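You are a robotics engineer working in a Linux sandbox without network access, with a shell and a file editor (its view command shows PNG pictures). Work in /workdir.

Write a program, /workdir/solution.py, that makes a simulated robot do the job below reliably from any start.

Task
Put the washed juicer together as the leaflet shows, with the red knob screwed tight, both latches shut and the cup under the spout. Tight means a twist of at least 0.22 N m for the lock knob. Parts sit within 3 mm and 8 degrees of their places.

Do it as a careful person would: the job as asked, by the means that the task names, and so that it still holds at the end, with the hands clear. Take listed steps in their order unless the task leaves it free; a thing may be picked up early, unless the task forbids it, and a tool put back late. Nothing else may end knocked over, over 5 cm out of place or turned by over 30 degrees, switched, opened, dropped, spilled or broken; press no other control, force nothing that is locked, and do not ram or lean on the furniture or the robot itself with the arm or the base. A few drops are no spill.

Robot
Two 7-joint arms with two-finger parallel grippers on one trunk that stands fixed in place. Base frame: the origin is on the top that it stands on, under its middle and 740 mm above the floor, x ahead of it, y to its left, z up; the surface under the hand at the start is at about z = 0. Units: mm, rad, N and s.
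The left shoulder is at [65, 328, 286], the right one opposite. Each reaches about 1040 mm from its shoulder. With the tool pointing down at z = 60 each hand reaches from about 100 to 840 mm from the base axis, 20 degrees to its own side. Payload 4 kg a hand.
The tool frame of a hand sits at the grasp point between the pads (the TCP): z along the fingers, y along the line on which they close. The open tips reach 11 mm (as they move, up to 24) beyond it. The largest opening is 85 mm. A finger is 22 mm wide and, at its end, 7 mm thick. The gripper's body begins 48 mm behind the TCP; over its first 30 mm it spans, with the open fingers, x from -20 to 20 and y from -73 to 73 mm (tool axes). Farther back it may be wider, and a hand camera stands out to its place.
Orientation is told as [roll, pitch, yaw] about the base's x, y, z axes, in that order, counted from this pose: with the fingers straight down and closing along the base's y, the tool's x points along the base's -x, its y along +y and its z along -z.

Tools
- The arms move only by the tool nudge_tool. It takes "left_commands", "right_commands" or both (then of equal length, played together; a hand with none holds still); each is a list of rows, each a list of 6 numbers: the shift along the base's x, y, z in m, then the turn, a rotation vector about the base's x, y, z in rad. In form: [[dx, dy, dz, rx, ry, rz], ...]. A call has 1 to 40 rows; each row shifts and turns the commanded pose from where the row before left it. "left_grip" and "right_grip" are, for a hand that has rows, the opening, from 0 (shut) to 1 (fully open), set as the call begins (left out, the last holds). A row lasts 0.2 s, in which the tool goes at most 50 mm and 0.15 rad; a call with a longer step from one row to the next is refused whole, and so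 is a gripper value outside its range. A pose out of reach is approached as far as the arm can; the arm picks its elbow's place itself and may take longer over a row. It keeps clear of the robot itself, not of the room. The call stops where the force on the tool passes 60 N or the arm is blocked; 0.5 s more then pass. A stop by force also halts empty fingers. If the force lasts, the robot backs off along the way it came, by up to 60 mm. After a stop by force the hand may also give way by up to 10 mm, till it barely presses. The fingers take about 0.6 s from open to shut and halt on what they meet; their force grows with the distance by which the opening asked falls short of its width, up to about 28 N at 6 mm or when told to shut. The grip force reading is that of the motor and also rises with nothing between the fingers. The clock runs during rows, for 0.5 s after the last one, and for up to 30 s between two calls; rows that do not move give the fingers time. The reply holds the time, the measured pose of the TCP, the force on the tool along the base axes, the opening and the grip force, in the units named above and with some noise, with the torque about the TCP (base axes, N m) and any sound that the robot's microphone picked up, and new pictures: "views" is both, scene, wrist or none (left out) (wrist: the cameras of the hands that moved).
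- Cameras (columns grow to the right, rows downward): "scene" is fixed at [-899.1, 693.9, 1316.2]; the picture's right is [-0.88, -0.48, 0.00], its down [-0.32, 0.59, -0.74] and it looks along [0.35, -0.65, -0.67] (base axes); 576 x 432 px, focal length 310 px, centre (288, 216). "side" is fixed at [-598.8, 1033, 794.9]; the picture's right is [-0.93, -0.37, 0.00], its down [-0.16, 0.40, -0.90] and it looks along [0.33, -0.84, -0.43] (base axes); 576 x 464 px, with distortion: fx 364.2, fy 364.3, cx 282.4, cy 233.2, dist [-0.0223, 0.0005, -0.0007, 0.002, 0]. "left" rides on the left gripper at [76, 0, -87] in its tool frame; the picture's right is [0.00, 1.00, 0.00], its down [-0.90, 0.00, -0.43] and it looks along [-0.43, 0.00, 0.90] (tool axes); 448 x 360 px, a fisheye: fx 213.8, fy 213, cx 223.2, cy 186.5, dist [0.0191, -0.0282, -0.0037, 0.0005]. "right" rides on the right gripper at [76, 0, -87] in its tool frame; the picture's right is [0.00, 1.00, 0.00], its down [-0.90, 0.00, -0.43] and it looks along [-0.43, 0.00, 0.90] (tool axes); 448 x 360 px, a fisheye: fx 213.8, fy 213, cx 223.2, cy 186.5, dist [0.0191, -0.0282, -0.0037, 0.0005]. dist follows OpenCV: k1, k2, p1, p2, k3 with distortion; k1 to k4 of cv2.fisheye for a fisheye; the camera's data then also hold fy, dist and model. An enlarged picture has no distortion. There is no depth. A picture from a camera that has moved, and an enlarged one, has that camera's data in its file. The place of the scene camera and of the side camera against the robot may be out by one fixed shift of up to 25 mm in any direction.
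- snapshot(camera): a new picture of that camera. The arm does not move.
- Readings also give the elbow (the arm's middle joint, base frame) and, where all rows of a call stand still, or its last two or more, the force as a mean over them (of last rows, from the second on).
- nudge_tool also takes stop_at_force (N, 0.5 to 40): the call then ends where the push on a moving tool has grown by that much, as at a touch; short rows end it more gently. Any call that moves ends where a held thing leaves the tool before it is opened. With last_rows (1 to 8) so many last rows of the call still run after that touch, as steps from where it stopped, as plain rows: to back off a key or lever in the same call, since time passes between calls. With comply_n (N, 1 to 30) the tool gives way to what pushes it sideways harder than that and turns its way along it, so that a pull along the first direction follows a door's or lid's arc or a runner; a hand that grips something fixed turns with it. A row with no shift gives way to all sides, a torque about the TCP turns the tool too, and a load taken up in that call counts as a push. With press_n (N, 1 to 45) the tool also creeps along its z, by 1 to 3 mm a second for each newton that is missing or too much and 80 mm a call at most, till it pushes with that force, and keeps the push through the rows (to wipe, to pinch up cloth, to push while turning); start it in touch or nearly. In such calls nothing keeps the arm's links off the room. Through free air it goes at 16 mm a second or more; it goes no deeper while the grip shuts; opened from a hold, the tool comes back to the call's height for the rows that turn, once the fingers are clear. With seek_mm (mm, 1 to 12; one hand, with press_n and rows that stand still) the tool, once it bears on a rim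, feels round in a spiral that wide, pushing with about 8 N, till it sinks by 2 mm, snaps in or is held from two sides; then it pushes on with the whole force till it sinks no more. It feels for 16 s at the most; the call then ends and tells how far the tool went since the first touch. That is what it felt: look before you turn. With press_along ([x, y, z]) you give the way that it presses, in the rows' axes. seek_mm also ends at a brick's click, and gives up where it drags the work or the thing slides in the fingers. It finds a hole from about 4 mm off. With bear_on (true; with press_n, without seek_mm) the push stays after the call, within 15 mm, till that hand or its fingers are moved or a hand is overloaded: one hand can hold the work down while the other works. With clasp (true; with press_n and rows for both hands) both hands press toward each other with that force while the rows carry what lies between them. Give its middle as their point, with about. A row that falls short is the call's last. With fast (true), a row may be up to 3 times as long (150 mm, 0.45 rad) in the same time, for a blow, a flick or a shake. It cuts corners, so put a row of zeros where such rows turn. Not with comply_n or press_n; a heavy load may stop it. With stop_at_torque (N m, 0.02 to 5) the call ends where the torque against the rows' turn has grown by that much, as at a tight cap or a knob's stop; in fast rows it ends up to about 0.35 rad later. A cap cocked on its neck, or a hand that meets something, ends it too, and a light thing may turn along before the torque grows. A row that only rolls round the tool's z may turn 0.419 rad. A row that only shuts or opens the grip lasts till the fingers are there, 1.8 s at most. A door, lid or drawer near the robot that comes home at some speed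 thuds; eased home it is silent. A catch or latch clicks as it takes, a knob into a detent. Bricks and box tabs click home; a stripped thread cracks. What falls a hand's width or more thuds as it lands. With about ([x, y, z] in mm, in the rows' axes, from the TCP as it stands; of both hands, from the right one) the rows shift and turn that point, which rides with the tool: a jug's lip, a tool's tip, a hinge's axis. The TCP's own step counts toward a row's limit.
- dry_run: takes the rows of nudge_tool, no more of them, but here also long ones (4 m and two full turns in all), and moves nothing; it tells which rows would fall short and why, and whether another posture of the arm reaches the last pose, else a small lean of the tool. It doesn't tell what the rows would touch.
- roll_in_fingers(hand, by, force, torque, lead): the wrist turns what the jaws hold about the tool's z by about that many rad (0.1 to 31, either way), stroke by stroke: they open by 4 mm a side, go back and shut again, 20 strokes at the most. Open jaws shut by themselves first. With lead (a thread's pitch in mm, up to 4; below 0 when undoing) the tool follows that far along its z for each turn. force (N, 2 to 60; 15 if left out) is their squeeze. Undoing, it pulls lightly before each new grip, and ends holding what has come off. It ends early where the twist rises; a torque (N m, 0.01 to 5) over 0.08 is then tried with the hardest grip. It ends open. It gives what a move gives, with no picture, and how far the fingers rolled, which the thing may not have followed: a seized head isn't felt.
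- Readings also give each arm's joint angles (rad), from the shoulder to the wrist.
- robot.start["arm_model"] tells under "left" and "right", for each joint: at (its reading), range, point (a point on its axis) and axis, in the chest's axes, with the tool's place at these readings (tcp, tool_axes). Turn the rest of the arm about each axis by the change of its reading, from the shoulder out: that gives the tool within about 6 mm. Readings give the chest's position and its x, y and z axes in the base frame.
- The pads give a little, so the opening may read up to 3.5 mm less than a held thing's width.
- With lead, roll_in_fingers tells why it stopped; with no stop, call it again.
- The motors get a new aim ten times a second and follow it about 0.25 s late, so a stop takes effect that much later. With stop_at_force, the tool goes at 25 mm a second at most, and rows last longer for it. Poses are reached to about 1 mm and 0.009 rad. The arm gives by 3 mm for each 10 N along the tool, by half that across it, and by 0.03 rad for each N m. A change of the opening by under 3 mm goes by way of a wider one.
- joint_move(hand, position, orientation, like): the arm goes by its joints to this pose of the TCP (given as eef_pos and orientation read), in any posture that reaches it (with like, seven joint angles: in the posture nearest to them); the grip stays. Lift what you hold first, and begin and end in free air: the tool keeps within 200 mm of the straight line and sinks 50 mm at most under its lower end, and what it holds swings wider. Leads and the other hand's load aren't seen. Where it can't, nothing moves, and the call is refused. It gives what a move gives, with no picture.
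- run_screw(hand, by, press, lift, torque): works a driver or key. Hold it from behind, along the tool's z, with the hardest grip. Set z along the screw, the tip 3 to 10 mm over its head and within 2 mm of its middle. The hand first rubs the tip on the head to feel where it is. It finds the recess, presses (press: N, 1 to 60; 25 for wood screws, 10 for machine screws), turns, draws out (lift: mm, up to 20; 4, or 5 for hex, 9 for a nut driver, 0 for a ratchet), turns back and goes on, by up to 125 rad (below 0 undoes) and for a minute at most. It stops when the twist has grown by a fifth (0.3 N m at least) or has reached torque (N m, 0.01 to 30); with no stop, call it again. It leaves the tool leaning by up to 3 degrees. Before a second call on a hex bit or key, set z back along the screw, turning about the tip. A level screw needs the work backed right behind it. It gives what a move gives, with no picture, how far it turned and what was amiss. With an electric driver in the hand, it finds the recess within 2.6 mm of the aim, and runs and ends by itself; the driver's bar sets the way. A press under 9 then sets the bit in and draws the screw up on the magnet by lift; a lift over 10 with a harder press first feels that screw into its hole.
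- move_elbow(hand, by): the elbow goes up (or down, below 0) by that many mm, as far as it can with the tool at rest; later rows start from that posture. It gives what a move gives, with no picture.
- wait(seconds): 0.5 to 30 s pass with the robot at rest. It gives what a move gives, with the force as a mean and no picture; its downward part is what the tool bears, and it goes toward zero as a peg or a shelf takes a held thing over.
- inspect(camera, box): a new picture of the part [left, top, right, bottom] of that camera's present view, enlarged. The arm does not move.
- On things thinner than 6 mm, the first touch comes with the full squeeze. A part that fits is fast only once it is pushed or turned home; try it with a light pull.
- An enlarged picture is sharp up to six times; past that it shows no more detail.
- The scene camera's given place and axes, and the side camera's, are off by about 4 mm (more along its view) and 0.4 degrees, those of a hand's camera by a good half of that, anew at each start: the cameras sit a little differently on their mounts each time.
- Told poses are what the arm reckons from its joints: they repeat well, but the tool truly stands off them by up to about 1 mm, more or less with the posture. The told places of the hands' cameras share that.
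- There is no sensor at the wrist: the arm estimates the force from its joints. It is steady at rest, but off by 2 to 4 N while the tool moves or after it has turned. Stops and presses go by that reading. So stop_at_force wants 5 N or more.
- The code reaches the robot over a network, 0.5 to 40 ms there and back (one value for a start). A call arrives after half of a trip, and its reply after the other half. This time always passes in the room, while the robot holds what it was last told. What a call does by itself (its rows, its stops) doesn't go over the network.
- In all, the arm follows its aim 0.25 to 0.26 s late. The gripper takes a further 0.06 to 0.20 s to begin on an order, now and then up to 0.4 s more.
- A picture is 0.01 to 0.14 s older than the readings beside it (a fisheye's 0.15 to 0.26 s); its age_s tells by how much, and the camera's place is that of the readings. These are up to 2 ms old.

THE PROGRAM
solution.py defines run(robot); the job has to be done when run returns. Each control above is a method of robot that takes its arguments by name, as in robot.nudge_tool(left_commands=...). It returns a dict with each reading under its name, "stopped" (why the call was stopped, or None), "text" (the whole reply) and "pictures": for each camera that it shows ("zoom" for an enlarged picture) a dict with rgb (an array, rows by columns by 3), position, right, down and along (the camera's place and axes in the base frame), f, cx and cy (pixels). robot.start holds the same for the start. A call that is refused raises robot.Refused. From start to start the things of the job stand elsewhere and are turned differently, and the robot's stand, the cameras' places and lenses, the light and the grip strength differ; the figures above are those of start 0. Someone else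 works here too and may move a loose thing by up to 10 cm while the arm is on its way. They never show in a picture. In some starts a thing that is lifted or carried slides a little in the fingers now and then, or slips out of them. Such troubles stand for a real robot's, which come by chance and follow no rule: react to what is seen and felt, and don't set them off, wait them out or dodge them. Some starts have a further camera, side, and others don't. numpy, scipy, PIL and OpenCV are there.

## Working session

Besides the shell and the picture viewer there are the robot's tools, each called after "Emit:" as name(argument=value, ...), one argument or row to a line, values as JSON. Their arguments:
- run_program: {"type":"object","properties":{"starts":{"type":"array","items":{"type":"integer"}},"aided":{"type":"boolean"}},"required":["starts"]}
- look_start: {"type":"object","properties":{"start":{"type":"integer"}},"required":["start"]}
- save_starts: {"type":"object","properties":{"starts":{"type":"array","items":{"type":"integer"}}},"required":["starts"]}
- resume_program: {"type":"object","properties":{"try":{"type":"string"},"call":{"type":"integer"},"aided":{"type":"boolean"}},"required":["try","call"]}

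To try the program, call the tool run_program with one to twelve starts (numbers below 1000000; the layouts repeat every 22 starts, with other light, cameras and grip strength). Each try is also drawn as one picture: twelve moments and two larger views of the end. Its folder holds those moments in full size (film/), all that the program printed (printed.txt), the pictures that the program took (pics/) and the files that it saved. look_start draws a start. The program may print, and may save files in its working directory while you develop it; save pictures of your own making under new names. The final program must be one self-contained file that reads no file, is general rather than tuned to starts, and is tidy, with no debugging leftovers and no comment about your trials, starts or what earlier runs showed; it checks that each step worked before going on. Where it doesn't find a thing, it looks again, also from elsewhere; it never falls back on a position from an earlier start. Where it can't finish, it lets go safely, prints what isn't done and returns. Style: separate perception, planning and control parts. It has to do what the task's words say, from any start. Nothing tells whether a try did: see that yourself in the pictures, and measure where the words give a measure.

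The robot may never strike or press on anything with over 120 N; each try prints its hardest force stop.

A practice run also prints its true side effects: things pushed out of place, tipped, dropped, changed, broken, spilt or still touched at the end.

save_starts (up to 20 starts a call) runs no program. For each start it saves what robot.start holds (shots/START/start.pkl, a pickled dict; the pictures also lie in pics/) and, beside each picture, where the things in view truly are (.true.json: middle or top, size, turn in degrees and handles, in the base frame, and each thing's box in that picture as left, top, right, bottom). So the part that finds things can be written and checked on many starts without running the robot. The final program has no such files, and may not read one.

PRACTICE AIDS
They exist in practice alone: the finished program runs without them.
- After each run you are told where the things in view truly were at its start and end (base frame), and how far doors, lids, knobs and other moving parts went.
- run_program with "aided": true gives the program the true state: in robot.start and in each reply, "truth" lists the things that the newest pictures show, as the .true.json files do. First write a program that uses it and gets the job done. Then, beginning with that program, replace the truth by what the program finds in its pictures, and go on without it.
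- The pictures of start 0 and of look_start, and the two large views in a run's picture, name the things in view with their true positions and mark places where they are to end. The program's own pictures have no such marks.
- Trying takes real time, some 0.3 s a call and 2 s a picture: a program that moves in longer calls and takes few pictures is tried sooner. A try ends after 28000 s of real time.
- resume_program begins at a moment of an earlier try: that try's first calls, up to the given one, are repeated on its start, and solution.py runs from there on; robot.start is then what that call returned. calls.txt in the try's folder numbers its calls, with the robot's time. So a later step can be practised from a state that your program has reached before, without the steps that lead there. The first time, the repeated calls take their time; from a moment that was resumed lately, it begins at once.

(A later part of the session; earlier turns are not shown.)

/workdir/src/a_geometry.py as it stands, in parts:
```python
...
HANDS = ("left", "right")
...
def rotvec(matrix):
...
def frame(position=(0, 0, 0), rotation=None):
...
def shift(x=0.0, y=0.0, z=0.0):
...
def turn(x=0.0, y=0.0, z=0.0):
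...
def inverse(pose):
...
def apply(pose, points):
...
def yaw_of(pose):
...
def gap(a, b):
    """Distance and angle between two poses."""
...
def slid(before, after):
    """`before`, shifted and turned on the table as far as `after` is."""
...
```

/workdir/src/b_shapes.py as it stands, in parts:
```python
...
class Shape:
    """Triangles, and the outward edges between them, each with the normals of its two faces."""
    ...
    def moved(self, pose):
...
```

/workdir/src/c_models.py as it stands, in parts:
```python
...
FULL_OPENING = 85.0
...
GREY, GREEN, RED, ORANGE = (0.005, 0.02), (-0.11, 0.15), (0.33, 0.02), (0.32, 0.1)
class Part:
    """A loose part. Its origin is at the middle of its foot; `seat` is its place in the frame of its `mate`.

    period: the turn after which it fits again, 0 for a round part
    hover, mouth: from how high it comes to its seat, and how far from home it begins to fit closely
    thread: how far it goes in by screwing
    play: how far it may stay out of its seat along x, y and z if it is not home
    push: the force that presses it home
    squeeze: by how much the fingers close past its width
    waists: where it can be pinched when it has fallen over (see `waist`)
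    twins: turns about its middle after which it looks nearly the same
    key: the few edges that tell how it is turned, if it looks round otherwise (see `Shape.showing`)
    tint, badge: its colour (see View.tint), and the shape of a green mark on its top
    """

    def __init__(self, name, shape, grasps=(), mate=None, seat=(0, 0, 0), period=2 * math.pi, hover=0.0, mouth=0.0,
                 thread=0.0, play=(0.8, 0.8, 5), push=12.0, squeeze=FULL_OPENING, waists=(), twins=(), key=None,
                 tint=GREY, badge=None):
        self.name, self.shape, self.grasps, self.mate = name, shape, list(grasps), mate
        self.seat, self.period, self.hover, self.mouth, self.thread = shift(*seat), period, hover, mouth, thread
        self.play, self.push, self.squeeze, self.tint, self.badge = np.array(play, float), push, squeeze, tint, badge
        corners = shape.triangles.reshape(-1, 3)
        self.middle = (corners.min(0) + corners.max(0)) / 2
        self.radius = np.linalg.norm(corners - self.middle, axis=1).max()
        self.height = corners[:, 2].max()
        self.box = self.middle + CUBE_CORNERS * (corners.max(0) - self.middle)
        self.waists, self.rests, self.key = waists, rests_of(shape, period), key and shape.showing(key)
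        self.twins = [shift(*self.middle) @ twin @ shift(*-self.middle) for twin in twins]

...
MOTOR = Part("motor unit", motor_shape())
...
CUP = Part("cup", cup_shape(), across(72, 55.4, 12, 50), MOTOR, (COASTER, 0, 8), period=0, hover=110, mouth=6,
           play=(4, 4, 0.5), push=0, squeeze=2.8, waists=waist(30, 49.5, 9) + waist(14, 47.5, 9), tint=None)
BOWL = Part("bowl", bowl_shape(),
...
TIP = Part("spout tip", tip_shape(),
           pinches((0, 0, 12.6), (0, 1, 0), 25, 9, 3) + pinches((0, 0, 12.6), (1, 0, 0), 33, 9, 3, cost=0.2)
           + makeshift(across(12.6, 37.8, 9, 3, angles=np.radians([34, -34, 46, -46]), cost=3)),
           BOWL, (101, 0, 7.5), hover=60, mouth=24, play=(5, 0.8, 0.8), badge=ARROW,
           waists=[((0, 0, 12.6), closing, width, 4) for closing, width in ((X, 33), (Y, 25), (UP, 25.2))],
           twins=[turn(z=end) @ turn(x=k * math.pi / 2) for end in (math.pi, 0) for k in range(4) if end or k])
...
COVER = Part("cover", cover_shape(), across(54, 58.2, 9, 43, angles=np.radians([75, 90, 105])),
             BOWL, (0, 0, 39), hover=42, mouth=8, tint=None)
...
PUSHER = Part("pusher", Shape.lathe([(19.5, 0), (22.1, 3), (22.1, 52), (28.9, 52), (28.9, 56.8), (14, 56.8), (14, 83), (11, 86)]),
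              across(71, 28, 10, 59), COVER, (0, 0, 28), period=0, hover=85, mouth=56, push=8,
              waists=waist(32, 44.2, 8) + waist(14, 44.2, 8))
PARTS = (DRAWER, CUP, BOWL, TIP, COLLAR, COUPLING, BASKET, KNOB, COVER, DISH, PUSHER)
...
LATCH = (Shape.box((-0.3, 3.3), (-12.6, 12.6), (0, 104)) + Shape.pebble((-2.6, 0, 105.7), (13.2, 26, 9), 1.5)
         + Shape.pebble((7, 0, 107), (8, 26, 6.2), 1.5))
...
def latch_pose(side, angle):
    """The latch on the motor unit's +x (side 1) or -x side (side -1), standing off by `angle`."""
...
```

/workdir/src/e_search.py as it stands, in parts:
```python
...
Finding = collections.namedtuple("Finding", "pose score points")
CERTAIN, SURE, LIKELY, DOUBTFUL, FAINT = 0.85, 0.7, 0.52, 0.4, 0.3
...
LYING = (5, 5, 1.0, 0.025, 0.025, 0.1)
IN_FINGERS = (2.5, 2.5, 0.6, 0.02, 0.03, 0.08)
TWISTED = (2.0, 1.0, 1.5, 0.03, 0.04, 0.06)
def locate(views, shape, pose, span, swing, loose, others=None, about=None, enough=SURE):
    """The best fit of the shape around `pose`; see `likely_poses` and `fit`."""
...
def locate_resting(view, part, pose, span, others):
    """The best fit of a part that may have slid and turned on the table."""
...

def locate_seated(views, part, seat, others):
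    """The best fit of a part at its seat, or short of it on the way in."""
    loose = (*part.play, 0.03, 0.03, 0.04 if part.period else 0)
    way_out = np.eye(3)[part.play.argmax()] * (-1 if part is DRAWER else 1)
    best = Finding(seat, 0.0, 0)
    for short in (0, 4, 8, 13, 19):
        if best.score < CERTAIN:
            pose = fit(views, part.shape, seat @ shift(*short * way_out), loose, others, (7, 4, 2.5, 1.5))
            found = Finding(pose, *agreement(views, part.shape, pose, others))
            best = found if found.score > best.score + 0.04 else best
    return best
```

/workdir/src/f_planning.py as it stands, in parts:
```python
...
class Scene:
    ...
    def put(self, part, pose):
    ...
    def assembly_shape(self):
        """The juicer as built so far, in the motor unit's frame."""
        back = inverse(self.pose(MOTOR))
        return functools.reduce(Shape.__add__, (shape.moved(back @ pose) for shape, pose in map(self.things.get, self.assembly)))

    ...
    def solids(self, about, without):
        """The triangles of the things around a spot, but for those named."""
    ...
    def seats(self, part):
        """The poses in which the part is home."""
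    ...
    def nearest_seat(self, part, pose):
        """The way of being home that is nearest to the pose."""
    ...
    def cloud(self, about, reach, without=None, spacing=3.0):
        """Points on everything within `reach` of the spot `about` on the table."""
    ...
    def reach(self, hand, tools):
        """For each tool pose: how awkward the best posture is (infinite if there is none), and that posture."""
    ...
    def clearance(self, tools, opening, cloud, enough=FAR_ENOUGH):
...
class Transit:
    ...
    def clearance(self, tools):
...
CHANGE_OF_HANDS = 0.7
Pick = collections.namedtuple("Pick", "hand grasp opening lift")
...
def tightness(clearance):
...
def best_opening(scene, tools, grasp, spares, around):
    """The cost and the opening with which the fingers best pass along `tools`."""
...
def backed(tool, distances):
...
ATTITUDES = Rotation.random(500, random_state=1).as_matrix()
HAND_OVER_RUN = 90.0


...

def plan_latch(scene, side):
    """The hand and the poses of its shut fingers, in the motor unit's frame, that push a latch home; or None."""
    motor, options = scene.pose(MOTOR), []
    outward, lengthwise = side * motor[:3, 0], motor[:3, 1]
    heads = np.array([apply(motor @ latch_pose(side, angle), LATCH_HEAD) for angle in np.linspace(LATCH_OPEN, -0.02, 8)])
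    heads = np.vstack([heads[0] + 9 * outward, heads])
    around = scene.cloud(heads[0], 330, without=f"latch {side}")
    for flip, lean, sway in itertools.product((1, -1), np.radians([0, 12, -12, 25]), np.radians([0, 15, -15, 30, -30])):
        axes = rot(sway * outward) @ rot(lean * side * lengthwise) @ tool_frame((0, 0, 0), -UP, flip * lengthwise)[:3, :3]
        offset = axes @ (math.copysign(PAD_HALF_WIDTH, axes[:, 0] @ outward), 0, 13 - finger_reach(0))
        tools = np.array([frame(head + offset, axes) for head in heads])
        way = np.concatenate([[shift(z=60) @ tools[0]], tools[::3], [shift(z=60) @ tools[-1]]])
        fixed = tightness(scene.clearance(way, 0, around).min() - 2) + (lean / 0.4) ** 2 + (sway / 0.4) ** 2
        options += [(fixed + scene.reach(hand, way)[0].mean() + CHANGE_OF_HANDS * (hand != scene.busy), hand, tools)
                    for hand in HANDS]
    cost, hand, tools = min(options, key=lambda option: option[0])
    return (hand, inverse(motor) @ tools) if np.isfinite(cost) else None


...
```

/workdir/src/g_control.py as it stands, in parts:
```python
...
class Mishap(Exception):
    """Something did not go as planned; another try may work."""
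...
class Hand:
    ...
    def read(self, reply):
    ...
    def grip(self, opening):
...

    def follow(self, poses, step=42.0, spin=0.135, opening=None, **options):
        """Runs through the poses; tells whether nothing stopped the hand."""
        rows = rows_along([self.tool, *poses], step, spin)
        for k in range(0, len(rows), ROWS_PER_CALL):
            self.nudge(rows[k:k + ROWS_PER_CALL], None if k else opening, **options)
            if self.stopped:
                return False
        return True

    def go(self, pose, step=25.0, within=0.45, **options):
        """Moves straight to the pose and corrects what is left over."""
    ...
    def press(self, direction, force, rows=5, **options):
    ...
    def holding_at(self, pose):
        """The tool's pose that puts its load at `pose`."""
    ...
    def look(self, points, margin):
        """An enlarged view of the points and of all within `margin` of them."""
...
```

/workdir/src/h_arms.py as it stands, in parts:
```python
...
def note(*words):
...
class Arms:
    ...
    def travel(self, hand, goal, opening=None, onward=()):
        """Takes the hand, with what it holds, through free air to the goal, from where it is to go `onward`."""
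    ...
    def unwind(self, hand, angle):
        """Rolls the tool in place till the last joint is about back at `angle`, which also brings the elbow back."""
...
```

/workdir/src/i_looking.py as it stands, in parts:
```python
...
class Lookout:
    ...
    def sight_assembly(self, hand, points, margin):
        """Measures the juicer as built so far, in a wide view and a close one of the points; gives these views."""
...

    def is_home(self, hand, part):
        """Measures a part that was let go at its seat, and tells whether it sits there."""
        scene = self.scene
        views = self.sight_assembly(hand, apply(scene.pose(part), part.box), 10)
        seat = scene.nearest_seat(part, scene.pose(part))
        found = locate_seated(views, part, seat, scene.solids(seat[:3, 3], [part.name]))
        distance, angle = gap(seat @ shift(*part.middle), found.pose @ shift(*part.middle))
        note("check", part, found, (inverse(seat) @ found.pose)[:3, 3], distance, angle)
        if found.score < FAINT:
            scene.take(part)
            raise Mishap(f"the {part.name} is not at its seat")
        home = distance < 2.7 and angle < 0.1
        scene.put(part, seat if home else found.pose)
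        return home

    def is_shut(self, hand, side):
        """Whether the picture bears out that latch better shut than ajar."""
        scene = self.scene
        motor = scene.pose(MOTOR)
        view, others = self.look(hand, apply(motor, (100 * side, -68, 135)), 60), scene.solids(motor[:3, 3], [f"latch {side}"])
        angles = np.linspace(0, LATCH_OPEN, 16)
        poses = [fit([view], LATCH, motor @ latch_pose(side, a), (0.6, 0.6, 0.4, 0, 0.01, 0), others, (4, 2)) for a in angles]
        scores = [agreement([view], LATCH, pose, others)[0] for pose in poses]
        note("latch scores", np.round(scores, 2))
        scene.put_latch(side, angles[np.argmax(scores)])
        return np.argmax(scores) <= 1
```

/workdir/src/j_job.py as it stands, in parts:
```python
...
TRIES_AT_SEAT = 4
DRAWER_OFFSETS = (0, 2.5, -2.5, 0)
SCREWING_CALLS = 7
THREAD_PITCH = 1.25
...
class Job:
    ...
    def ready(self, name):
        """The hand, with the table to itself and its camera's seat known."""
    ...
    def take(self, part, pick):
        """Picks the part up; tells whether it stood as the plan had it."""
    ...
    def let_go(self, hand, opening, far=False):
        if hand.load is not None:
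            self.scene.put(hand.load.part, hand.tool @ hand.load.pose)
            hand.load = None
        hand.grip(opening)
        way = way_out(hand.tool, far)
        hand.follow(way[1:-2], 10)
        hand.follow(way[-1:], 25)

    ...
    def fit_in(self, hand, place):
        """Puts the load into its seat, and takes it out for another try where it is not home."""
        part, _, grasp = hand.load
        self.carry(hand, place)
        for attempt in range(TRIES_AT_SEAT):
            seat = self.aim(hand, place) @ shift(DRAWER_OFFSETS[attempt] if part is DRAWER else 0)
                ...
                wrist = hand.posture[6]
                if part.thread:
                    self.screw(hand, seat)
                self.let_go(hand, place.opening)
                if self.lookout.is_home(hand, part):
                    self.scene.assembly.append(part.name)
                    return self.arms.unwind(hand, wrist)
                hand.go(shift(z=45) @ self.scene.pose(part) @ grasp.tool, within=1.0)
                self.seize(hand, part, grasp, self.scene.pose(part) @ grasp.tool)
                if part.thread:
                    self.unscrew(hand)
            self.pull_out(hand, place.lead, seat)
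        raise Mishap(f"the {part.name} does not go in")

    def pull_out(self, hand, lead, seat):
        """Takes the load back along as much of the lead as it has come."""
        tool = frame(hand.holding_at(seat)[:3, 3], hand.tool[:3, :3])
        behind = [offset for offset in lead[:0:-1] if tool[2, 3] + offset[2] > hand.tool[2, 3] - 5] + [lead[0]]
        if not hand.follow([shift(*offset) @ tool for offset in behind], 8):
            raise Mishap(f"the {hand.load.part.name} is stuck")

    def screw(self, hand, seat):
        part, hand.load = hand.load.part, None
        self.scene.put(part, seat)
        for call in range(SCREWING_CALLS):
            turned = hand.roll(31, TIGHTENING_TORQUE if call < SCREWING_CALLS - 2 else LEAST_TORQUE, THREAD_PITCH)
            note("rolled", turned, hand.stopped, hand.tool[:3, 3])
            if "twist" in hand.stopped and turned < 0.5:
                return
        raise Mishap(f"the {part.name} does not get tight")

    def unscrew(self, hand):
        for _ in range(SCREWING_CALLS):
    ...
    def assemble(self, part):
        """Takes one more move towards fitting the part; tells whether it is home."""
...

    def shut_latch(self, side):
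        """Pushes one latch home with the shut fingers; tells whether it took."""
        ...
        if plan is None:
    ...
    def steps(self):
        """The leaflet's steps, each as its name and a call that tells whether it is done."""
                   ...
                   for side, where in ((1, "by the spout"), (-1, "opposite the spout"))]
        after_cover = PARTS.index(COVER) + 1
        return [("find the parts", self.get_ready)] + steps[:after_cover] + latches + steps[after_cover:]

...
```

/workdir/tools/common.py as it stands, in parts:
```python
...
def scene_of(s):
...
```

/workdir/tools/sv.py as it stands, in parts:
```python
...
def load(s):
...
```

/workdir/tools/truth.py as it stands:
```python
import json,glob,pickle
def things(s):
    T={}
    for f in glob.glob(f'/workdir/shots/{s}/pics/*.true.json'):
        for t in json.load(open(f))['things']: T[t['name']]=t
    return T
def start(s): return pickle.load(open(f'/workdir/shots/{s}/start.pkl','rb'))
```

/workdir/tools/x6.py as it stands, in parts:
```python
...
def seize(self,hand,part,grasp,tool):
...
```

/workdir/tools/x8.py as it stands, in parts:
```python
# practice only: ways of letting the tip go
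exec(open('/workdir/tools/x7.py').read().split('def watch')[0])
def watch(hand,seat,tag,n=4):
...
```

```bash
cd /workdir; python3 - <<'E'
import glob,re,collections,numpy as np
S=collections.defaultdict(list)
for d in sorted(glob.glob('runs/02[3567]*')):
    t=open(d+'/log.txt').read()
    for m in re.finditer(r'\] (check|load|sight|assembly|mate) (.*?) #\d+ .*? s([\d.]+) n(\d+)(.*)',t):
        S[m[1],m[2]].append(float(m[3]))
        if m[1]=='check': S['dist',m[2]].append(-float(m[5].split()[-2]))
for k in sorted(S): print(k,len(S[k]),np.round(np.sort(S[k])[:6],2),np.median(S[k]))
E
grep -h MISHAP runs/02[3567]*/log.txt | sed 's/.*MISHAP//' | sort | uniq -c | sort -rn
```

```text
('assembly', 'motor unit') 987 [0.41 0.42 0.43 0.43 0.45 0.47] 0.72
('check', 'basket') 38 [0.8  0.81 0.81 0.82 0.83 0.83] 0.85
('check', 'bowl') 43 [0.79 0.8  0.8  0.81 0.82 0.82] 0.85
('check', 'coupling') 38 [0.71 0.75 0.79 0.79 0.81 0.81] 0.88
('check', 'cover') 36 [0.58 0.6  0.61 0.64 0.64 0.65] 0.695
('check', 'cup') 45 [0.38 0.47 0.53 0.53 0.55 0.55] 0.77
('check', 'feed dish') 35 [0.88 0.88 0.89 0.9  0.91 0.91] 0.93
('check', 'lock knob') 37 [0.59 0.73 0.75 0.76 0.76 0.76] 0.79
('check', 'pulp drawer') 43 [0.55 0.56 0.59 0.59 0.67 0.67] 0.75
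('check', 'pusher') 35 [0.64 0.7  0.73 0.76 0.77 0.8 ] 0.85
('check', 'seal collar') 40 [0.78 0.87 0.87 0.88 0.89 0.89] 0.94
('check', 'spout tip') 43 [0.22 0.37 0.44 0.46 0.47 0.71] 0.93
('dist', 'basket') 38 [-2.44 -1.67 -1.64 -1.64 -1.58 -1.46] -1.2565
('dist', 'bowl') 43 [-1.6  -1.55 -1.47 -1.24 -1.22 -1.02] -0.454
('dist', 'coupling') 38 [-2.49 -1.62 -1.38 -1.32 -1.3  -1.24] -0.919
('dist', 'cover') 36 [-1.11 -1.   -0.98 -0.92 -0.91 -0.9 ] -0.528
('dist', 'cup') 45 [-3.98 -2.71 -2.44 -2.31 -2.29 -2.21] -1.6
('dist', 'feed dish') 35 [-1.45 -1.43 -1.38 -1.05 -0.93 -0.84] -0.614
('dist', 'lock knob') 37 [-1.98 -1.86 -1.82 -1.77 -1.58 -1.54] -0.878
('dist', 'pulp drawer') 43 [-2.02 -1.98 -1.9  -1.78 -1.77 -1.72] -0.975
('dist', 'pusher') 35 [-1.68 -1.59 -1.47 -1.43 -1.39 -1.38] -1.09
('dist', 'seal collar') 40 [-4.64 -1.33 -1.18 -1.11 -1.07 -1.03] -0.6385000000000001
('dist', 'spout tip') 43 [-2.14 -1.8  -1.69 -1.67 -1.58 -1.51] -0.761
('load', 'basket') 79 [0.75 0.75 0.78 0.79 0.79 0.8 ] 0.87
('load', 'bowl') 98 [0.79 0.79 0.8  0.81 0.81 0.81] 0.87
('load', 'coupling') 77 [0.81 0.82 0.84 0.84 0.84 0.85] 0.91
('load', 'cover') 78 [0.57 0.59 0.59 0.6  0.6  0.61] 0.69
('load', 'cup') 102 [0.57 0.58 0.58 0.59 0.59 0.59] 0.67
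('load', 'feed dish') 77 [0.86 0.87 0.87 0.87 0.88 0.88] 0.9
('load', 'lock knob') 124 [0.66 0.67 0.67 0.69 0.69 0.7 ] 0.77
('load', 'pulp drawer') 148 [0.4  0.51 0.51 0.53 0.53 0.55] 0.69
('load', 'pusher') 75 [0.71 0.78 0.78 0.79 0.79 0.79] 0.85
('load', 'seal collar') 81 [0.86 0.87 0.88 0.89 0.9  0.91] 0.97
('load', 'spout tip') 109 [0.63 0.79 0.8  0.8  0.83 0.83] 0.92
('mate', 'bowl') 92 [0.47 0.53 0.55 0.57 0.57 0.58] 0.725
('mate', 'coupling') 41 [0. 0. 0. 0. 0. 0.] 0.54
('mate', 'cover') 73 [0.57 0.57 0.58 0.59 0.6  0.64] 0.71
('mate', 'motor unit') 276 [0.33 0.4  0.43 0.43 0.45 0.48] 0.76
('sight', 'basket') 80 [0.78 0.78 0.78 0.79 0.79 0.79] 0.86
('sight', 'bowl') 96 [0.14 0.7  0.75 0.75 0.76 0.78] 0.85
('sight', 'coupling') 91 [0.13 0.28 0.41 0.42 0.43 0.47] 0.83
('sight', 'cover') 78 [0.57 0.57 0.62 0.63 0.64 0.64] 0.72
('sight', 'cup') 107 [0.06 0.63 0.63 0.64 0.64 0.64] 0.75
('sight', 'feed dish') 82 [0.84 0.85 0.86 0.87 0.88 0.88] 0.93
('sight', 'lock knob') 155 [0.63 0.64 0.65 0.66 0.66 0.67] 0.8
('sight', 'pulp drawer') 162 [0.11 0.13 0.13 0.17 0.48 0.49] 0.68
('sight', 'pusher') 79 [0.13 0.77 0.78 0.79 0.8  0.81] 0.87
('sight', 'seal collar') 82 [0.91 0.92 0.93 0.93 0.94 0.94] 0.97
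('sight', 'spout tip') 147 [0.1  0.16 0.18 0.18 0.19 0.19] 0.87
     16  the spout tip is not where it was
     12  there is no way to handle the coupling
      7  there is no way to handle the spout tip
      6  there is no way to handle the lock knob
      5  there is no way to handle the cover
      5  the pulp drawer slipped out of the fingers
      4  the pulp drawer is not where it was
      4  the coupling is not where it was
      3  the spout tip was dropped
      3  the pulp drawer was dropped
      3  the lock knob is not where it was
      3  the feed dish was dropped
      3  the feed dish slipped out of the fingers
      3  the cup was dropped
      3  the coupling was dropped
      3  the bowl was dropped
      2  the seal collar was dropped
      2  the pusher is not where it was
      2  the cup slipped out of the fingers
      2  the cover was dropped
      2  the basket was dropped
      1  there is no way to handle the pulp drawer
      1  the spout tip is not at its seat
      1  the right hand was stopped: stopped in row 7 (right hand): the force on the tool changed by as much as was asked; the commanded pose now lies on the row's line, as far along as the tool got
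      1  the right hand finds no way
      1  the pusher was dropped
      1  the pusher slipped out of the fingers
      1  the pulp drawer does not go in
      1  the lock knob was dropped
      1  the left hand was stopped: stopped in row 16 (left hand): the force on the tool changed by as much as was asked; the commanded pose now lies on the row's line, as far along as the tool got
      1  the fingers missed the spout tip
      1  the fingers missed the coupling
      1  the cup is not where it was
      1  the cover slipped out of the fingers
      1  the coupling slipped out of the fingers
      1  the bowl slipped out of the fingers
      1  the bowl is not where it was
```

```bash
cd /workdir; cp -r src /tmp/src_2020; cat > /tmp/e1.py <<'E'
import sys; sys.path.insert(0,'/workdir/tools'); from ed import sub
sub('e','''def locate_seated(views, part, seat, others):
    """The best fit of a part at its seat, or short of it on the way in."""
    loose''','''def locate_hanging(view, seat, others):
    """The best fit of the spout tip, which may have rolled on the spout and slid along it."""
    best = Finding(seat, 0.0, 0)
    for short, roll in itertools.product((0, 7, 14), (0, -0.12, 0.12)):
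        if best.score < CERTAIN:
            about = seat @ shift(*TIP.middle + (short, 0, 0)) @ turn(x=roll)
            found = locate([view], TIP.shape, about @ shift(*-TIP.middle), 3, 0, HANGING, others, about, CERTAIN)
            best = found if found.score > best.score + 0.04 else best
    return best


def locate_seated(views, part, seat, others):
    """The best fit of a part at its seat, or short of it on the way in; the last view is the closest."""
    if part is CUP:
        return locate_resting(views[-1], part, seat, 6, others)
    if part is TIP:
        return locate_hanging(views[-1], seat, others)
    loose''')
sub('e','''IN_FINGERS = ''','''HANGING = (2, 2, 0.8, 0.08, 0.02, 0.03)
IN_FINGERS = ''')
sub('f','''        """The juicer as built so far, in the motor unit's frame."""
        back = inverse(self.pose(MOTOR))
        return functools.reduce(Shape.__add__, (shape.moved(back @ pose) for shape, pose in map(self.things.get, self.assembly)))''',
'''        """The juicer as built so far, in the motor unit's frame; without the cup, which nothing holds in its place."""
        back = inverse(self.pose(MOTOR))
        things = [self.things[name] for name in self.assembly if name != CUP.name]
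        return functools.reduce(Shape.__add__, (shape.moved(back @ pose) for shape, pose in things))''')
sub('f','''def plan_latch(scene, side):''','''def plan_levelling(scene):
    """The Pick with which the flat pads pinch the spout tip level where it hangs, or None."""
    seat, options = scene.seats(TIP)[0], []
    around = scene.cloud(seat[:3, 3], 330, without=TIP.name)
    for grasp in (grasp for grasp in TIP.grasps if abs(grasp.tool[1, 1]) > 0.99):
        way = backed(seat @ grasp.tool, (0, 10, 25, LEVELLING_RUN))
        cost, opening = best_opening(scene, way, grasp, (16, 9), around)
        cost += grasp.cost + tightness(scene.clearance(way, opening, around[around[:, 2] > 180]).min() / 3)
        options += [(cost + scene.reach(hand, way)[0].mean() + CHANGE_OF_HANDS * (hand != scene.busy),
                     Pick(hand, grasp, opening, way[-1, :3, 3] - way[0, :3, 3])) for hand in HANDS]
    cost, pick = min(options, key=lambda option: option[0])
    return pick if np.isfinite(cost) else None


def plan_latch(scene, side):''')
sub('f','''HAND_OVER_RUN = 90.0''','''HAND_OVER_RUN = 90.0
LEVELLING_RUN = 55.0''')
sub('i','''    def is_home(self, hand, part):
        """Measures a part that was let go at its seat, and tells whether it sits there."""
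        scene = self.scene
        views = self.sight_assembly(hand, apply(scene.pose(part), part.box), 10)
        seat = scene.nearest_seat(part, scene.pose(part))
        found = locate_seated(views, part, seat, scene.solids(seat[:3, 3], [part.name]))
        distance, angle = gap(seat @ shift(*part.middle), found.pose @ shift(*part.middle))
        note("check", part, found, (inverse(seat) @ found.pose)[:3, 3], distance, angle)
        if found.score < FAINT:
            scene.take(part)
            raise Mishap(f"the {part.name} is not at its seat")
        home = distance < 2.7 and angle < 0.1
        scene.put(part, seat if home else found.pose)
        return home
''','''    def is_home(self, hand, part):
        """Measures a part that was let go at its seat, and tells whether it sits there."""
        scene = self.scene
        for margin in (10, 30):
            views = self.sight_assembly(hand, apply(scene.pose(part), part.box), margin)
            seat = scene.nearest_seat(part, scene.pose(part))
            found = locate_seated(views, part, seat, scene.solids(seat[:3, 3], [part.name]))
            distance, angle = gap(seat @ shift(*part.middle), found.pose @ shift(*part.middle))
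            note("check", part, found, (inverse(seat) @ found.pose @ shift(*part.middle))[:3, 3] - part.middle, distance, angle)
            if found.score > FAINT:
                home = distance < part.within[0] and angle < part.within[1]
                scene.put(part, seat if home else found.pose)
                return home
        scene.take(part)
        raise Mishap(f"the {part.name} is not at its seat")

    def tip_roll(self, hand):
        """How far the spout tip may be rolled at the worst; it takes several looks, as the tip may be swinging."""
        seat = self.scene.seats(TIP)[0]
        others, rolls = self.scene.solids(seat[:3, 3], [TIP.name]), []
        for pause in (0.5, 0.56, 0.62, 0.53, 0.68, 0.59):
            hand.wait(pause)
            found = locate_hanging(self.look(hand, apply(seat, TIP.box), 8), seat, others)
            rolls.append(rotvec((inverse(seat) @ found.pose)[:3, :3])[0])
            note("roll", TIP, found, math.degrees(rolls[-1]))
        return np.abs(rolls).max() + np.ptp(rolls) / 2
''')
sub('c','''    push: the force''','''    within: the distance and the angle from its seat up to which it is taken to be home
    push: the force''')
sub('c','''                 thread=0.0, play=(0.8, 0.8, 5), push=12.0, squeeze=FULL_OPENING, waists=(), twins=(), key=None,
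                 tint=GREY, badge=None):''','''                 thread=0.0, play=(0.8, 0.8, 5), within=(2.7, 0.1), push=12.0, squeeze=FULL_OPENING, waists=(), twins=(),
                 key=None, tint=GREY, badge=None):''')
sub('c','''        self.play, self.push, self.squeeze, self.tint, self.badge = np.array(play, float), push, squeeze, tint, badge
''','''        self.play, self.within, self.push, self.squeeze = np.array(play, float), within, push, squeeze
        self.tint, self.badge = tint, badge
''')
sub('c','''play=(4, 4, 0.5), push=0''','''within=(1.8, 0.1), push=0''')
sub('c','''play=(5, 0.8, 0.8), badge''','''within=(3.2, 0.2), badge''')
sub('g','''    def follow(self, poses''','''    def ease_off(self, width):
        """Takes the squeeze off by steps, so that a thing that hangs loosely is not set swinging."""
        for opening in (width - 2.7, width + 0.5):
            self.grip(opening)

    def wait(self, seconds):
        self.read(self.robot.wait(seconds=seconds))

    def follow(self, poses''')
sub('j','''                if part.thread:
                    self.screw(hand, seat)
                self.let_go(hand, place.opening)
                if self.lookout.is_home(hand, part):
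                    self.scene.assembly.append(part.name)
                    return self.arms.unwind(hand, wrist)
                hand.go(shift(z=45) @ self.scene.pose(part) @ grasp.tool, within=1.0)
                self.seize(hand, part, grasp, self.scene.pose(part) @ grasp.tool)
                if part.thread:
                    self.unscrew(hand)
            self.pull_out(hand, place.lead, seat)
        raise Mishap(f"the {part.name} does not go in")
''','''                if part.thread:
                    self.screw(hand, seat)
                self.let_go(hand, place.opening)
                if self.lookout.is_home(hand, part) or (part is CUP and self.centre_cup(hand, grasp, place.opening)):
                    self.scene.assembly.append(part.name)
                    return self.arms.unwind(hand, wrist)
                self.take_again(hand, part, grasp)
                if part.thread:
                    self.unscrew(hand)
            self.pull_out(hand, place.lead, seat)
        raise Mishap(f"the {part.name} does not go in")

    def take_again(self, hand, part, grasp):
        pose = self.scene.pose(part)
        tool = (slid(self.scene.nearest_seat(part, pose), pose) if part is TIP else pose) @ grasp.tool
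        hand.go(shift(z=45) @ tool, within=1.0)
        self.seize(hand, part, grasp, tool)

    def centre_cup(self, hand, grasp, opening):
        """Shifts the cup, which nothing guides, from where it stands to its seat; tells whether it ends there."""
        for _ in range(TRIES_AT_SEAT):
            self.take_again(hand, CUP, grasp)
            tool = hand.holding_at(self.scene.nearest_seat(CUP, hand.tool @ hand.load.pose))
            hand.follow([shift(z=4) @ hand.tool], 3)
            hand.go(shift(z=4) @ tool)
            hand.follow([shift(z=-0.7) @ tool], 2, stop_at_force=9)
            self.let_go(hand, opening)
            if self.lookout.is_home(hand, CUP):
                return True
        return False
''')
sub('j','''        if hand.load is not None:
            self.scene.put(hand.load.part, hand.tool @ hand.load.pose)
            hand.load = None
        hand.grip(opening)
''','''        if hand.load is not None:
            (part, held, grasp), hand.load = hand.load, None
            self.scene.put(part, hand.tool @ held)
            if part is TIP:
                hand.ease_off(grasp.width)
        hand.grip(opening)
''')
sub('j','''    def shut_latch(self, side):''','''    def level_tip(self):
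        """Pinches the spout tip, which can roll on the spout, till it hangs level; tells whether it does."""
        scene, lookout = self.scene, self.lookout
        if TIP.name not in scene.assembly and not self.assemble(TIP):
            return False
        pick = plan_levelling(scene)
        if pick is None:
            raise Mishap("there is no way to reach the spout tip")
        hand, tool = self.ready(pick.hand), scene.seats(TIP)[0] @ pick.grasp.tool
        self.arms.travel(hand, shift(*pick.lift) @ tool, pick.opening, [tool])
        for limit in TIP_ROLL_LIMITS:
            if lookout.is_home(hand, TIP) and lookout.tip_roll(hand) < limit:
                return True
            seat = scene.seats(TIP)[0]
            tool = seat @ pick.grasp.tool
            hand.go(shift(*0.4 * pick.lift) @ tool, within=1.0)
            hand.go(tool, 5, 0.5, stop_at_force=10)
            hand.grip(0)
            hand.press(-seat[:3, 0], 9)
            note("pinched", hand.width, hand.force)
            hand.ease_off(pick.grasp.width)
            hand.grip(pick.opening)
            hand.follow([shift(*share * pick.lift) @ tool for share in (0.4, 1)], 12)
        return False

    def shut_latch(self, side):''')
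sub('j','''        after_cover = PARTS.index(COVER) + 1
        return [("find the parts", self.get_ready)] + steps[:after_cover] + latches + steps[after_cover:]''',
'''        level = [("level the spout tip", self.level_tip)]
        after_tip, after_cover = PARTS.index(TIP) + 1, PARTS.index(COVER) + 1
        return ([("find the parts", self.get_ready)] + steps[:after_tip] + level + steps[after_tip:after_cover] + latches
                + steps[after_cover:] + level)''')
sub('j','''SCREWING_CALLS = 7''','''TIP_ROLL_LIMITS = np.radians(np.linspace(4, 7.5, 10))
SCREWING_CALLS = 7''')
E
python3 /tmp/e1.py; sed -n 85,114p src/a_geometry.py; cat tools/p3.py | cut -c1-200; grep -n "def \|^class" src/b_shapes.py
```

```text
def is_upright(pose):
    return tilt_of(pose) < 0.3


def gap(a, b):
    """Distance and angle between two poses."""
    return np.linalg.norm(a[:3, 3] - b[:3, 3]), np.linalg.norm(rotvec(a[:3, :3] @ b[:3, :3].T))


def slid(before, after):
    """`before`, shifted and turned on the table as far as `after` is."""
    return frame((*after[:2, 3], before[2, 3]), rot(UP * yaw_of(after @ inverse(before))) @ before[:3, :3])


def between(a, b, share):
    spin = rotvec(b[:3, :3] @ a[:3, :3].T)
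    return frame(a[:3, 3] + share * (b[:3, 3] - a[:3, 3]), rot(share * spin) @ a[:3, :3])


def tool_frame(position, along, closing):
    """Tool pose whose fingers point `along` and close on the line `closing`."""
    z = unit(along)
    y = unit(np.asarray(closing, float) - z * (z @ closing))
    return frame(position, np.column_stack([np.cross(y, z), y, z]))


def polar(radius, angle, z=0.0):
    angle = np.asarray(angle, float)
    return np.stack(np.broadcast_arrays(radius * np.cos(angle), radius * np.sin(angle), z), -1)
from common import *
import time
def trip(sc,h,a,qa,b,opening,load=None,onward=()):
    last=sc.posture_before(h,[b,*onward])
    if last is None: return 'X',qa
    for berth in (20,12,6):
        t=Transit(sc,h,a,b,opening,load,berth); way=t.way(qa,last); out='' if berth==20 else str(berth)
        if way: break
    if way is None: return 'NOWAY',last
    here=(a,qa)
    while way:
        for c in range(len(way),0,-1):
            if t.runs_straight(here,way[c-1]): out+='j'; break
        else: out+='R'; c=min(3,len(way))
        here=way[c-1]; way=way[c:]
    return out,last
for s in eval(sys.argv[1]):
    sc=scene_of(s); M=sc.pose(MOTOR); out=[]; t0=time.time(); at={h:(sc.rest_pose(h),sc.reach(h,sc.rest_pose(h))[1][0]) for h in HANDS}
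    for p in PARTS:
        for k in range(3):
            b=plan_step(sc,p)
            if b is None: out.append(p.name.upper()+'--'); sc.put(p,sc.seats(p)[0]); break
            pk,pl,home,_=b; g=pk.grasp; h=pk.hand
            if h!=sc.busy: r=sc.rest_pose(sc.busy); at[sc.busy]=(r,sc.reach(sc.busy,r)[1][0]); sc.busy=h
            a=shift(*pk.lift)@sc.pose(p)@g.tool; z=shift(*pl.lead[0])@pl.target@g.tool
            w0,q=trip(sc,h,*at[h],a,40,None,[sc.pose(p)@g.tool])
            sc.take(p); w1,q=trip(sc,h,a,q,z,g.width,apply(inverse(g.tool),p.shape.skin(8.)),[pl.target@g.tool]); at[h]=(shift(z=70)@pl.target@g.tool,q)
            sc.put(p,pl.target)
            out.append(f"{p.name.split()[-1][:3]} {h[0]}{round(math.degrees(math.acos(-g.tool[2,2])))}"+('' if home else '>')+f' {w0}/{w1}')
            if home: break
        if p is COVER:
            for sd in(1,-1): sc.things[f'latch {sd}']=(LATCH,M@latch_pose(sd,0))
    print(s,'; '.join(out),'|',round(time.time()-t0),flush=True)
10:def stadium(radius, length=0.0):
18:def hexagon(flats, corners=6):
24:def rounded(half_x, half_y, radius):
31:def ring(outline, z):
35:def cap(points):
52:def ball_triangles(balls):
60:class Shape:
63:    def __init__(self, triangles, opaque, edges, normals, sharp):
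69:    def loft(cls, rings, hollow=False, clear=False, smooth=False):
94:    def lathe(cls, profile, length=0.0, **kind):
98:    def prism(cls, outline, low, high, **kind):
102:    def box(cls, x, y, z, **kind):
106:    def pebble(cls, centre, size, radius):
115:    def __add__(self, other):
119:    def moved(self, pose):
123:    def showing(self, test):
128:    def plain(self):
131:    def centre_of_weight(self):
135:    def solid(self, pose):
139:    def outline(self, eye):
145:    def skin(self, spacing=3.0):
```

```bash
cd /workdir; cat > /tmp/e2.py <<'E'
import sys; sys.path.insert(0,'/workdir/tools'); from ed import sub
sub('f','''        self.things.pop(part.name, None)
''','''        self.things.pop(part.name, None)
        self.assembly = [name for name in self.assembly if name != part.name]
''')
sub('i','''    def tip_roll(self, hand):
        """How far the spout tip may be rolled at the worst; it takes several looks, as the tip may be swinging."""
        seat = self.scene.seats(TIP)[0]
        others, rolls = self.scene.solids(seat[:3, 3], [TIP.name]), []
        for pause in (0.5, 0.56, 0.62, 0.53, 0.68, 0.59):
            hand.wait(pause)
            found = locate_hanging(self.look(hand, apply(seat, TIP.box), 8), seat, others)
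            rolls.append(rotvec((inverse(seat) @ found.pose)[:3, :3])[0])
            note("roll", TIP, found, math.degrees(rolls[-1]))
        return np.abs(rolls).max() + np.ptp(rolls) / 2
''','''    def tip_is_level(self, hand, limit):
        """Whether the spout tip is pushed on and stays within `limit` of level; it may be swinging, so it is watched."""
        seat = self.scene.seats(TIP)[0]
        others, rolls = self.scene.solids(seat[:3, 3], [TIP.name]), []
        for pause in (0.5, 0.56, 0.62, 0.53, 0.68, 0.59):
            hand.wait(pause)
            found = locate_hanging(self.look(hand, apply(seat, TIP.box), 8), seat, others)
            off = inverse(seat) @ found.pose
            rolls.append(rotvec(off[:3, :3])[0])
            note("roll", TIP, found, off[:3, 3], math.degrees(rolls[-1]))
            if np.abs(rolls).max() + np.ptp(rolls) / 2 > limit or off[0, 3] > 28 * limit:
                return False
        return True
''')
sub('j','''lookout.tip_roll(hand) < limit:''','''lookout.tip_is_level(hand, limit):''')
E
python3 /tmp/e2.py; cd tools; cat > p5.py <<'E'
from common import *
for s in range(22):
    sc=scene_of(s); M=sc.pose(MOTOR); out=[]
    for p in PARTS:
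        sc.put(p,sc.seats(p)[0])
        if p is COVER:
            for sd in(1,-1): sc.things[f'latch {sd}']=(LATCH,M@latch_pose(sd,0))
        if p in (TIP,PUSHER):
            k=plan_levelling(sc)
            if k is None: out.append('NONE'); continue
            t=sc.seats(TIP)[0]@k.grasp.tool; way=backed(t,(0,10,25,55))
            out.append(f"{k.hand} z{k.grasp.tool[:3,2].round(2)} x{k.grasp.tool[0,0]:.0f} o{k.opening} c{sc.clearance(way,k.opening,sc.cloud(t[:3,3],300,TIP.name)).round(0)} r{sc.reach(k.hand,way)[0].round(1)}")
    print(s,round(math.degrees(yaw_of(M))),' | '.join(out),flush=True)
E
export OMP_NUM_THREADS=1 OPENBLAS_NUM_THREADS=1; timeout 500 python3 p5.py | cut -c1-220
```

```text
0 -89 right z[ 0.  0. -1.] x-1 o41 c[12. 12. 18. 25.] r[0.1 0.1 0.1 0.1] | right z[-0.34  0.   -0.94] x1 o34 c[ 6.  9. 15. 25.] r[0.2 0.2 0.1 0.1]
1 91 right z[ 0.  0. -1.] x1 o41 c[12. 12. 18. 25.] r[0.2 0.2 0.2 0.1] | right z[-0.34  0.   -0.94] x1 o34 c[ 6.  9. 15. 25.] r[0.1 0.1 0.1 0. ]
2 -90 right z[ 0.  0. -1.] x1 o41 c[12. 12. 18. 25.] r[0.1 0.1 0.1 0.1] | right z[-0.34  0.   -0.94] x1 o34 c[ 6.  9. 15. 25.] r[0.1 0.1 0.1 0.1]
3 89 right z[ 0.  0. -1.] x1 o41 c[12. 12. 18. 25.] r[0.1 0.1 0.1 0.1] | right z[-0.34  0.   -0.94] x1 o34 c[ 6.  9. 15. 25.] r[0. 0. 0. 0.]
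4 -84 right z[ 0.  0. -1.] x1 o41 c[12. 12. 18. 25.] r[0.2 0.2 0.1 0.1] | right z[-0.34  0.   -0.94] x1 o34 c[ 6.  9. 15. 25.] r[0.1 0.1 0.1 0.1]
5 6 right z[ 0.  0. -1.] x1 o41 c[12. 12. 18. 25.] r[0. 0. 0. 0.] | right z[-0.34  0.   -0.94] x1 o34 c[ 6.  9. 15. 25.] r[0.1 0.1 0.1 0.2]
6 -92 right z[ 0.  0. -1.] x1 o41 c[12. 12. 18. 25.] r[0.1 0.1 0.1 0.1] | right z[-0.34  0.   -0.94] x1 o34 c[ 6.  9. 15. 25.] r[0. 0. 0. 0.]
7 177 right z[ 0.17  0.   -0.98] x-1 o41 c[10. 13. 16. 25.] r[0.1 0.1 0.1 0.1] | left z[-0.34  0.   -0.94] x1 o34 c[ 6.  9. 15. 25.] r[0.1 0.1 0.1 0.1]
8 -92 right z[ 0.  0. -1.] x1 o41 c[12. 12. 18. 25.] r[0.1 0.1 0.1 0.1] | right z[-0.34  0.   -0.94] x1 o34 c[ 6.  9. 15. 25.] r[0.1 0.1 0.1 0. ]
9 -93 right z[ 0.  0. -1.] x-1 o41 c[12. 12. 18. 25.] r[0.4 0.3 0.3 0.2] | right z[-0.34  0.   -0.94] x1 o34 c[ 6.  9. 15. 25.] r[0.6 0.5 0.4 0.3]
10 -91 right z[ 0.  0. -1.] x-1 o41 c[12. 12. 18. 25.] r[0.2 0.2 0.2 0.1] | right z[-0.34  0.   -0.94] x1 o34 c[ 6.  9. 15. 25.] r[0.3 0.2 0.2 0.2]
11 -10 right z[ 0.  0. -1.] x1 o41 c[12. 12. 18. 25.] r[0. 0. 0. 0.] | right z[-0.34  0.   -0.94] x1 o34 c[ 6.  9. 15. 25.] r[0. 0. 0. 0.]
12 179 right z[ 0.17  0.   -0.98] x-1 o41 c[10. 13. 16. 25.] r[0.3 0.2 0.2 0.1] | left z[-0.34  0.   -0.94] x1 o34 c[ 6.  9. 15. 25.] r[0.2 0.3 0.3 0.4]
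13 -5 right z[ 0.  0. -1.] x1 o41 c[12. 12. 18. 25.] r[0. 0. 0. 0.] | right z[-0.34  0.   -0.94] x1 o34 c[ 6.  9. 15. 25.] r[0.  0.  0.  0.1]
14 -89 right z[ 0.  0. -1.] x-1 o41 c[12. 12. 18. 25.] r[0.1 0.1 0.1 0.1] | right z[-0.34  0.   -0.94] x1 o34 c[ 6.  9. 15. 25.] r[0.1 0.1 0.1 0.1]
15 -97 right z[ 0.  0. -1.] x1 o41 c[12. 12. 18. 25.] r[0.3 0.3 0.3 0.2] | right z[-0.34  0.   -0.94] x1 o34 c[ 6.  9. 15. 25.] r[0.2 0.2 0.2 0.1]
16 -95 right z[ 0.  0. -1.] x1 o41 c[12. 12. 18. 25.] r[0.1 0.1 0.1 0. ] | right z[-0.34  0.   -0.94] x1 o34 c[ 6.  9. 15. 25.] r[0. 0. 0. 0.]
17 -86 right z[ 0.  0. -1.] x-1 o41 c[12. 12. 18. 25.] r[0.1 0.1 0.1 0.1] | right z[-0.34  0.   -0.94] x1 o34 c[ 6.  9. 15. 25.] r[0.1 0.1 0.1 0.1]
18 -172 right z[ 0.17  0.   -0.98] x-1 o41 c[10. 13. 16. 25.] r[0.9 0.7 0.6 0.4] | left z[-0.17  0.   -0.98] x1 o34 c[ 6.  8. 10.  5.] r[0.7 0.7 0.9 1.4]
19 -96 right z[ 0.  0. -1.] x1 o41 c[12. 12. 18. 25.] r[0.2 0.2 0.2 0.1] | right z[-0.34  0.   -0.94] x1 o34 c[ 6.  9. 15. 25.] r[0.2 0.1 0.1 0.1]
20 -176 right z[ 0.17  0.   -0.98] x-1 o41 c[10. 13. 16. 25.] r[0.2 0.2 0.2 0.1] | right z[-0.17  0.   -0.98] x1 o34 c[ 6.  8. 16. 25.] r[1.2 1.1 0.9 0.7]
21 -98 right z[ 0.  0. -1.] x1 o41 c[12. 12. 18. 25.] r[0. 0. 0. 0.] | right z[-0.34  0.   -0.94] x1 o34 c[ 6.  9. 15. 25.] r[0.1 0.1 0.1 0.2]
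```

```bash
cd /workdir; grep -h "DROP" runs/027*/log.txt | sed 's/.*DROP//' | sort | cut -c1-130; for d in runs/02[3567]*; do awk -v d=$d '/slipped out/{p=$0; sub(/.*MISHAP the /,"",p); sub(/ slipped.*/,"",p); w=1} w&&/\] (sight|found|revisit)/&&index($0,p){print d, substr($0,1,150); w=0}' $d/log.txt; done
```

```text
 basket from [602.73  70.07  16.96] to [603.0, 71.0, 19.0] tilt 0 age 0
 basket from [639.82   5.42  25.16] to [631.0, 3.0, 19.0] tilt 0 age 0
 bowl from [ 449.13 -765.64   30.38] to [431.0, -725.0, 23.0] tilt 0 age 0
 bowl from [ 449.36 -297.96  133.62] to [407.0, -365.0, 23.0] tilt 0 age 0
 bowl from [ 456.   -449.64   55.59] to [416.0, -468.0, 23.0] tilt 0 age 0
 coupling from [ 184.72 -376.7    46.98] to [185.0, -377.0, 8.0] tilt 0 age 0
 coupling from [ 184.92 -238.8    52.59] to [184.0, -239.0, 8.0] tilt 0 age 0
 coupling from [ 185.83 -351.73   16.57] to [188.0, -352.0, 8.0] tilt 0 age 0
 cover from [ 360.22 -130.25  175.9 ] to [340.0, 51.0, 33.0] tilt 160 age 0
 cover from [489.96  90.27 129.91] to [521.0, 84.0, 40.0] tilt 0 age 0
 cup from [  69.4  -533.52   58.46] to [71.0, -536.0, 40.0] tilt 0 age 0
 cup from [ 128.27 -451.53   54.92] to [127.0, -451.0, 40.0] tilt 0 age 0
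 cup from [ 234.86 -462.06   90.41] to [144.0, -465.0, 25.0] tilt 86 age 0
 feed dish from [ 295.03 -211.17  120.77] to [323.0, -213.0, 15.0] tilt 0 age 0
 feed dish from [ 402.89 -366.18  232.26] to [410.0, -371.0, 189.0] tilt 0 age 0
 feed dish from [341.1  107.4   50.84] to [366.0, 107.0, 15.0] tilt 0 age 0
 lock knob from [ 244.97 -123.09  190.96] to [293.0, -147.0, 11.0] tilt 180 age 0
 pulp drawer from [ 212.07 -422.19  123.77] to [134.0, -554.0, 40.0] tilt 90 age 0
 pulp drawer from [ 312.6  -458.87  191.18] to [125.0, -414.0, 39.0] tilt 180 age 0
 pulp drawer from [ 321.36 -391.84  103.62] to [277.0, -400.0, 39.0] tilt 0 age 0
 pusher from [106.49 126.06  39.49] to [107.0, 74.0, 28.0] tilt 82 age 0
 seal collar from [  73.17 -107.78  124.12] to [75.0, -105.0, 8.0] tilt 0 age 0
 seal collar from [233.61 186.72  39.87] to [233.0, 186.0, 8.0] tilt 0 age 0
 spout tip from [ 160.1  -378.03   43.27] to [179.0, -401.0, 13.0] tilt 90 age 0
 spout tip from [237.45 -35.99 129.38] to [198.0, -26.0, 13.0] tilt 90 age 0
 spout tip from [249.51  71.69 128.9 ] to [261.0, 84.0, 17.0] tilt 90 age 0
runs/023_start72 [73 t136 c39] found pulp drawer - 0.000
runs/023_start72 [444 t915 c147] found feed dish #87 at[ 399.16 -185.26    0.  ] s0.69 n332 err[-0.84 -1.26  0.  ] yaw0.0 tilt0.0/0 age0 0.000
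runs/023_start75 [318 t693 c100] found cover #69 at[449.67  80.32   0.  ] s0.78 n561 err[-0.75  0.12 -0.  ] yaw0.2 tilt0.0/0 age0 0.000
runs/023_start75 [430 t901 c140] found pusher #89 at[198.12 157.     0.  ] s0.80 n119 err[ 0.12 -0.    0.  ] yaw0.0 tilt0.0/0 age0 0.000
runs/025_start101 [372 t792 c123] found feed dish #81 at[365.51 103.     0.  ] s0.79 n674 err[-0.49 -1.    0.  ] yaw0.0 tilt0.0/0 age0 0.000
runs/025_start103 [70 t128 c39] found pulp drawer #3 at[ 146.17 -757.96    0.  ] s0.62 n490 err[-1.05 -2.37  0.  ] yaw0.4 tilt0.0/0 age0 0.000
runs/025_start103 [103 t214 c68] found pulp drawer - 0.000
runs/025_start109 [103 t169 c45] found cup #12 at[ 231.48 -887.87    0.  ] s0.88 n117 err[-1.52 -0.87  0.  ] yaw0.0 tilt0.0/0 age0 0.000
runs/026_start112 [71 t135 c67] found pulp drawer - 0.000
runs/027_start120 [160 t295 c83] found bowl #23 at[ 445.24 -559.4     0.  ] s0.83 n1422 err[ 0.1  -0.06 -0.5 ] yaw0.4 tilt0.0/0 age0 0.000
runs/027_start121 [280 t536 c153] found coupling #55 at[194.63 260.42   0.  ] s0.71 n92 err[ 0.63 -1.58 -0.  ] yaw1.8 tilt0.0/0 age0 0.000
runs/027_start127 [142 t263 c72] found cup #19 at[ 403.23 -314.7     0.  ] s0.56 n120 err[212.23 192.3   15.  ] yaw0.0 tilt0.0/86 age0 0.000
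runs/027_start127 [499 t976 c162] found feed dish #99 at[354.47 -40.3    0.  ] s0.75 n653 err[-0.53 -0.3   0.  ] yaw0.0 tilt0.0/0 age0 0.000
runs/027_start130 [72 t130 c68] found pulp drawer - 0.000
```

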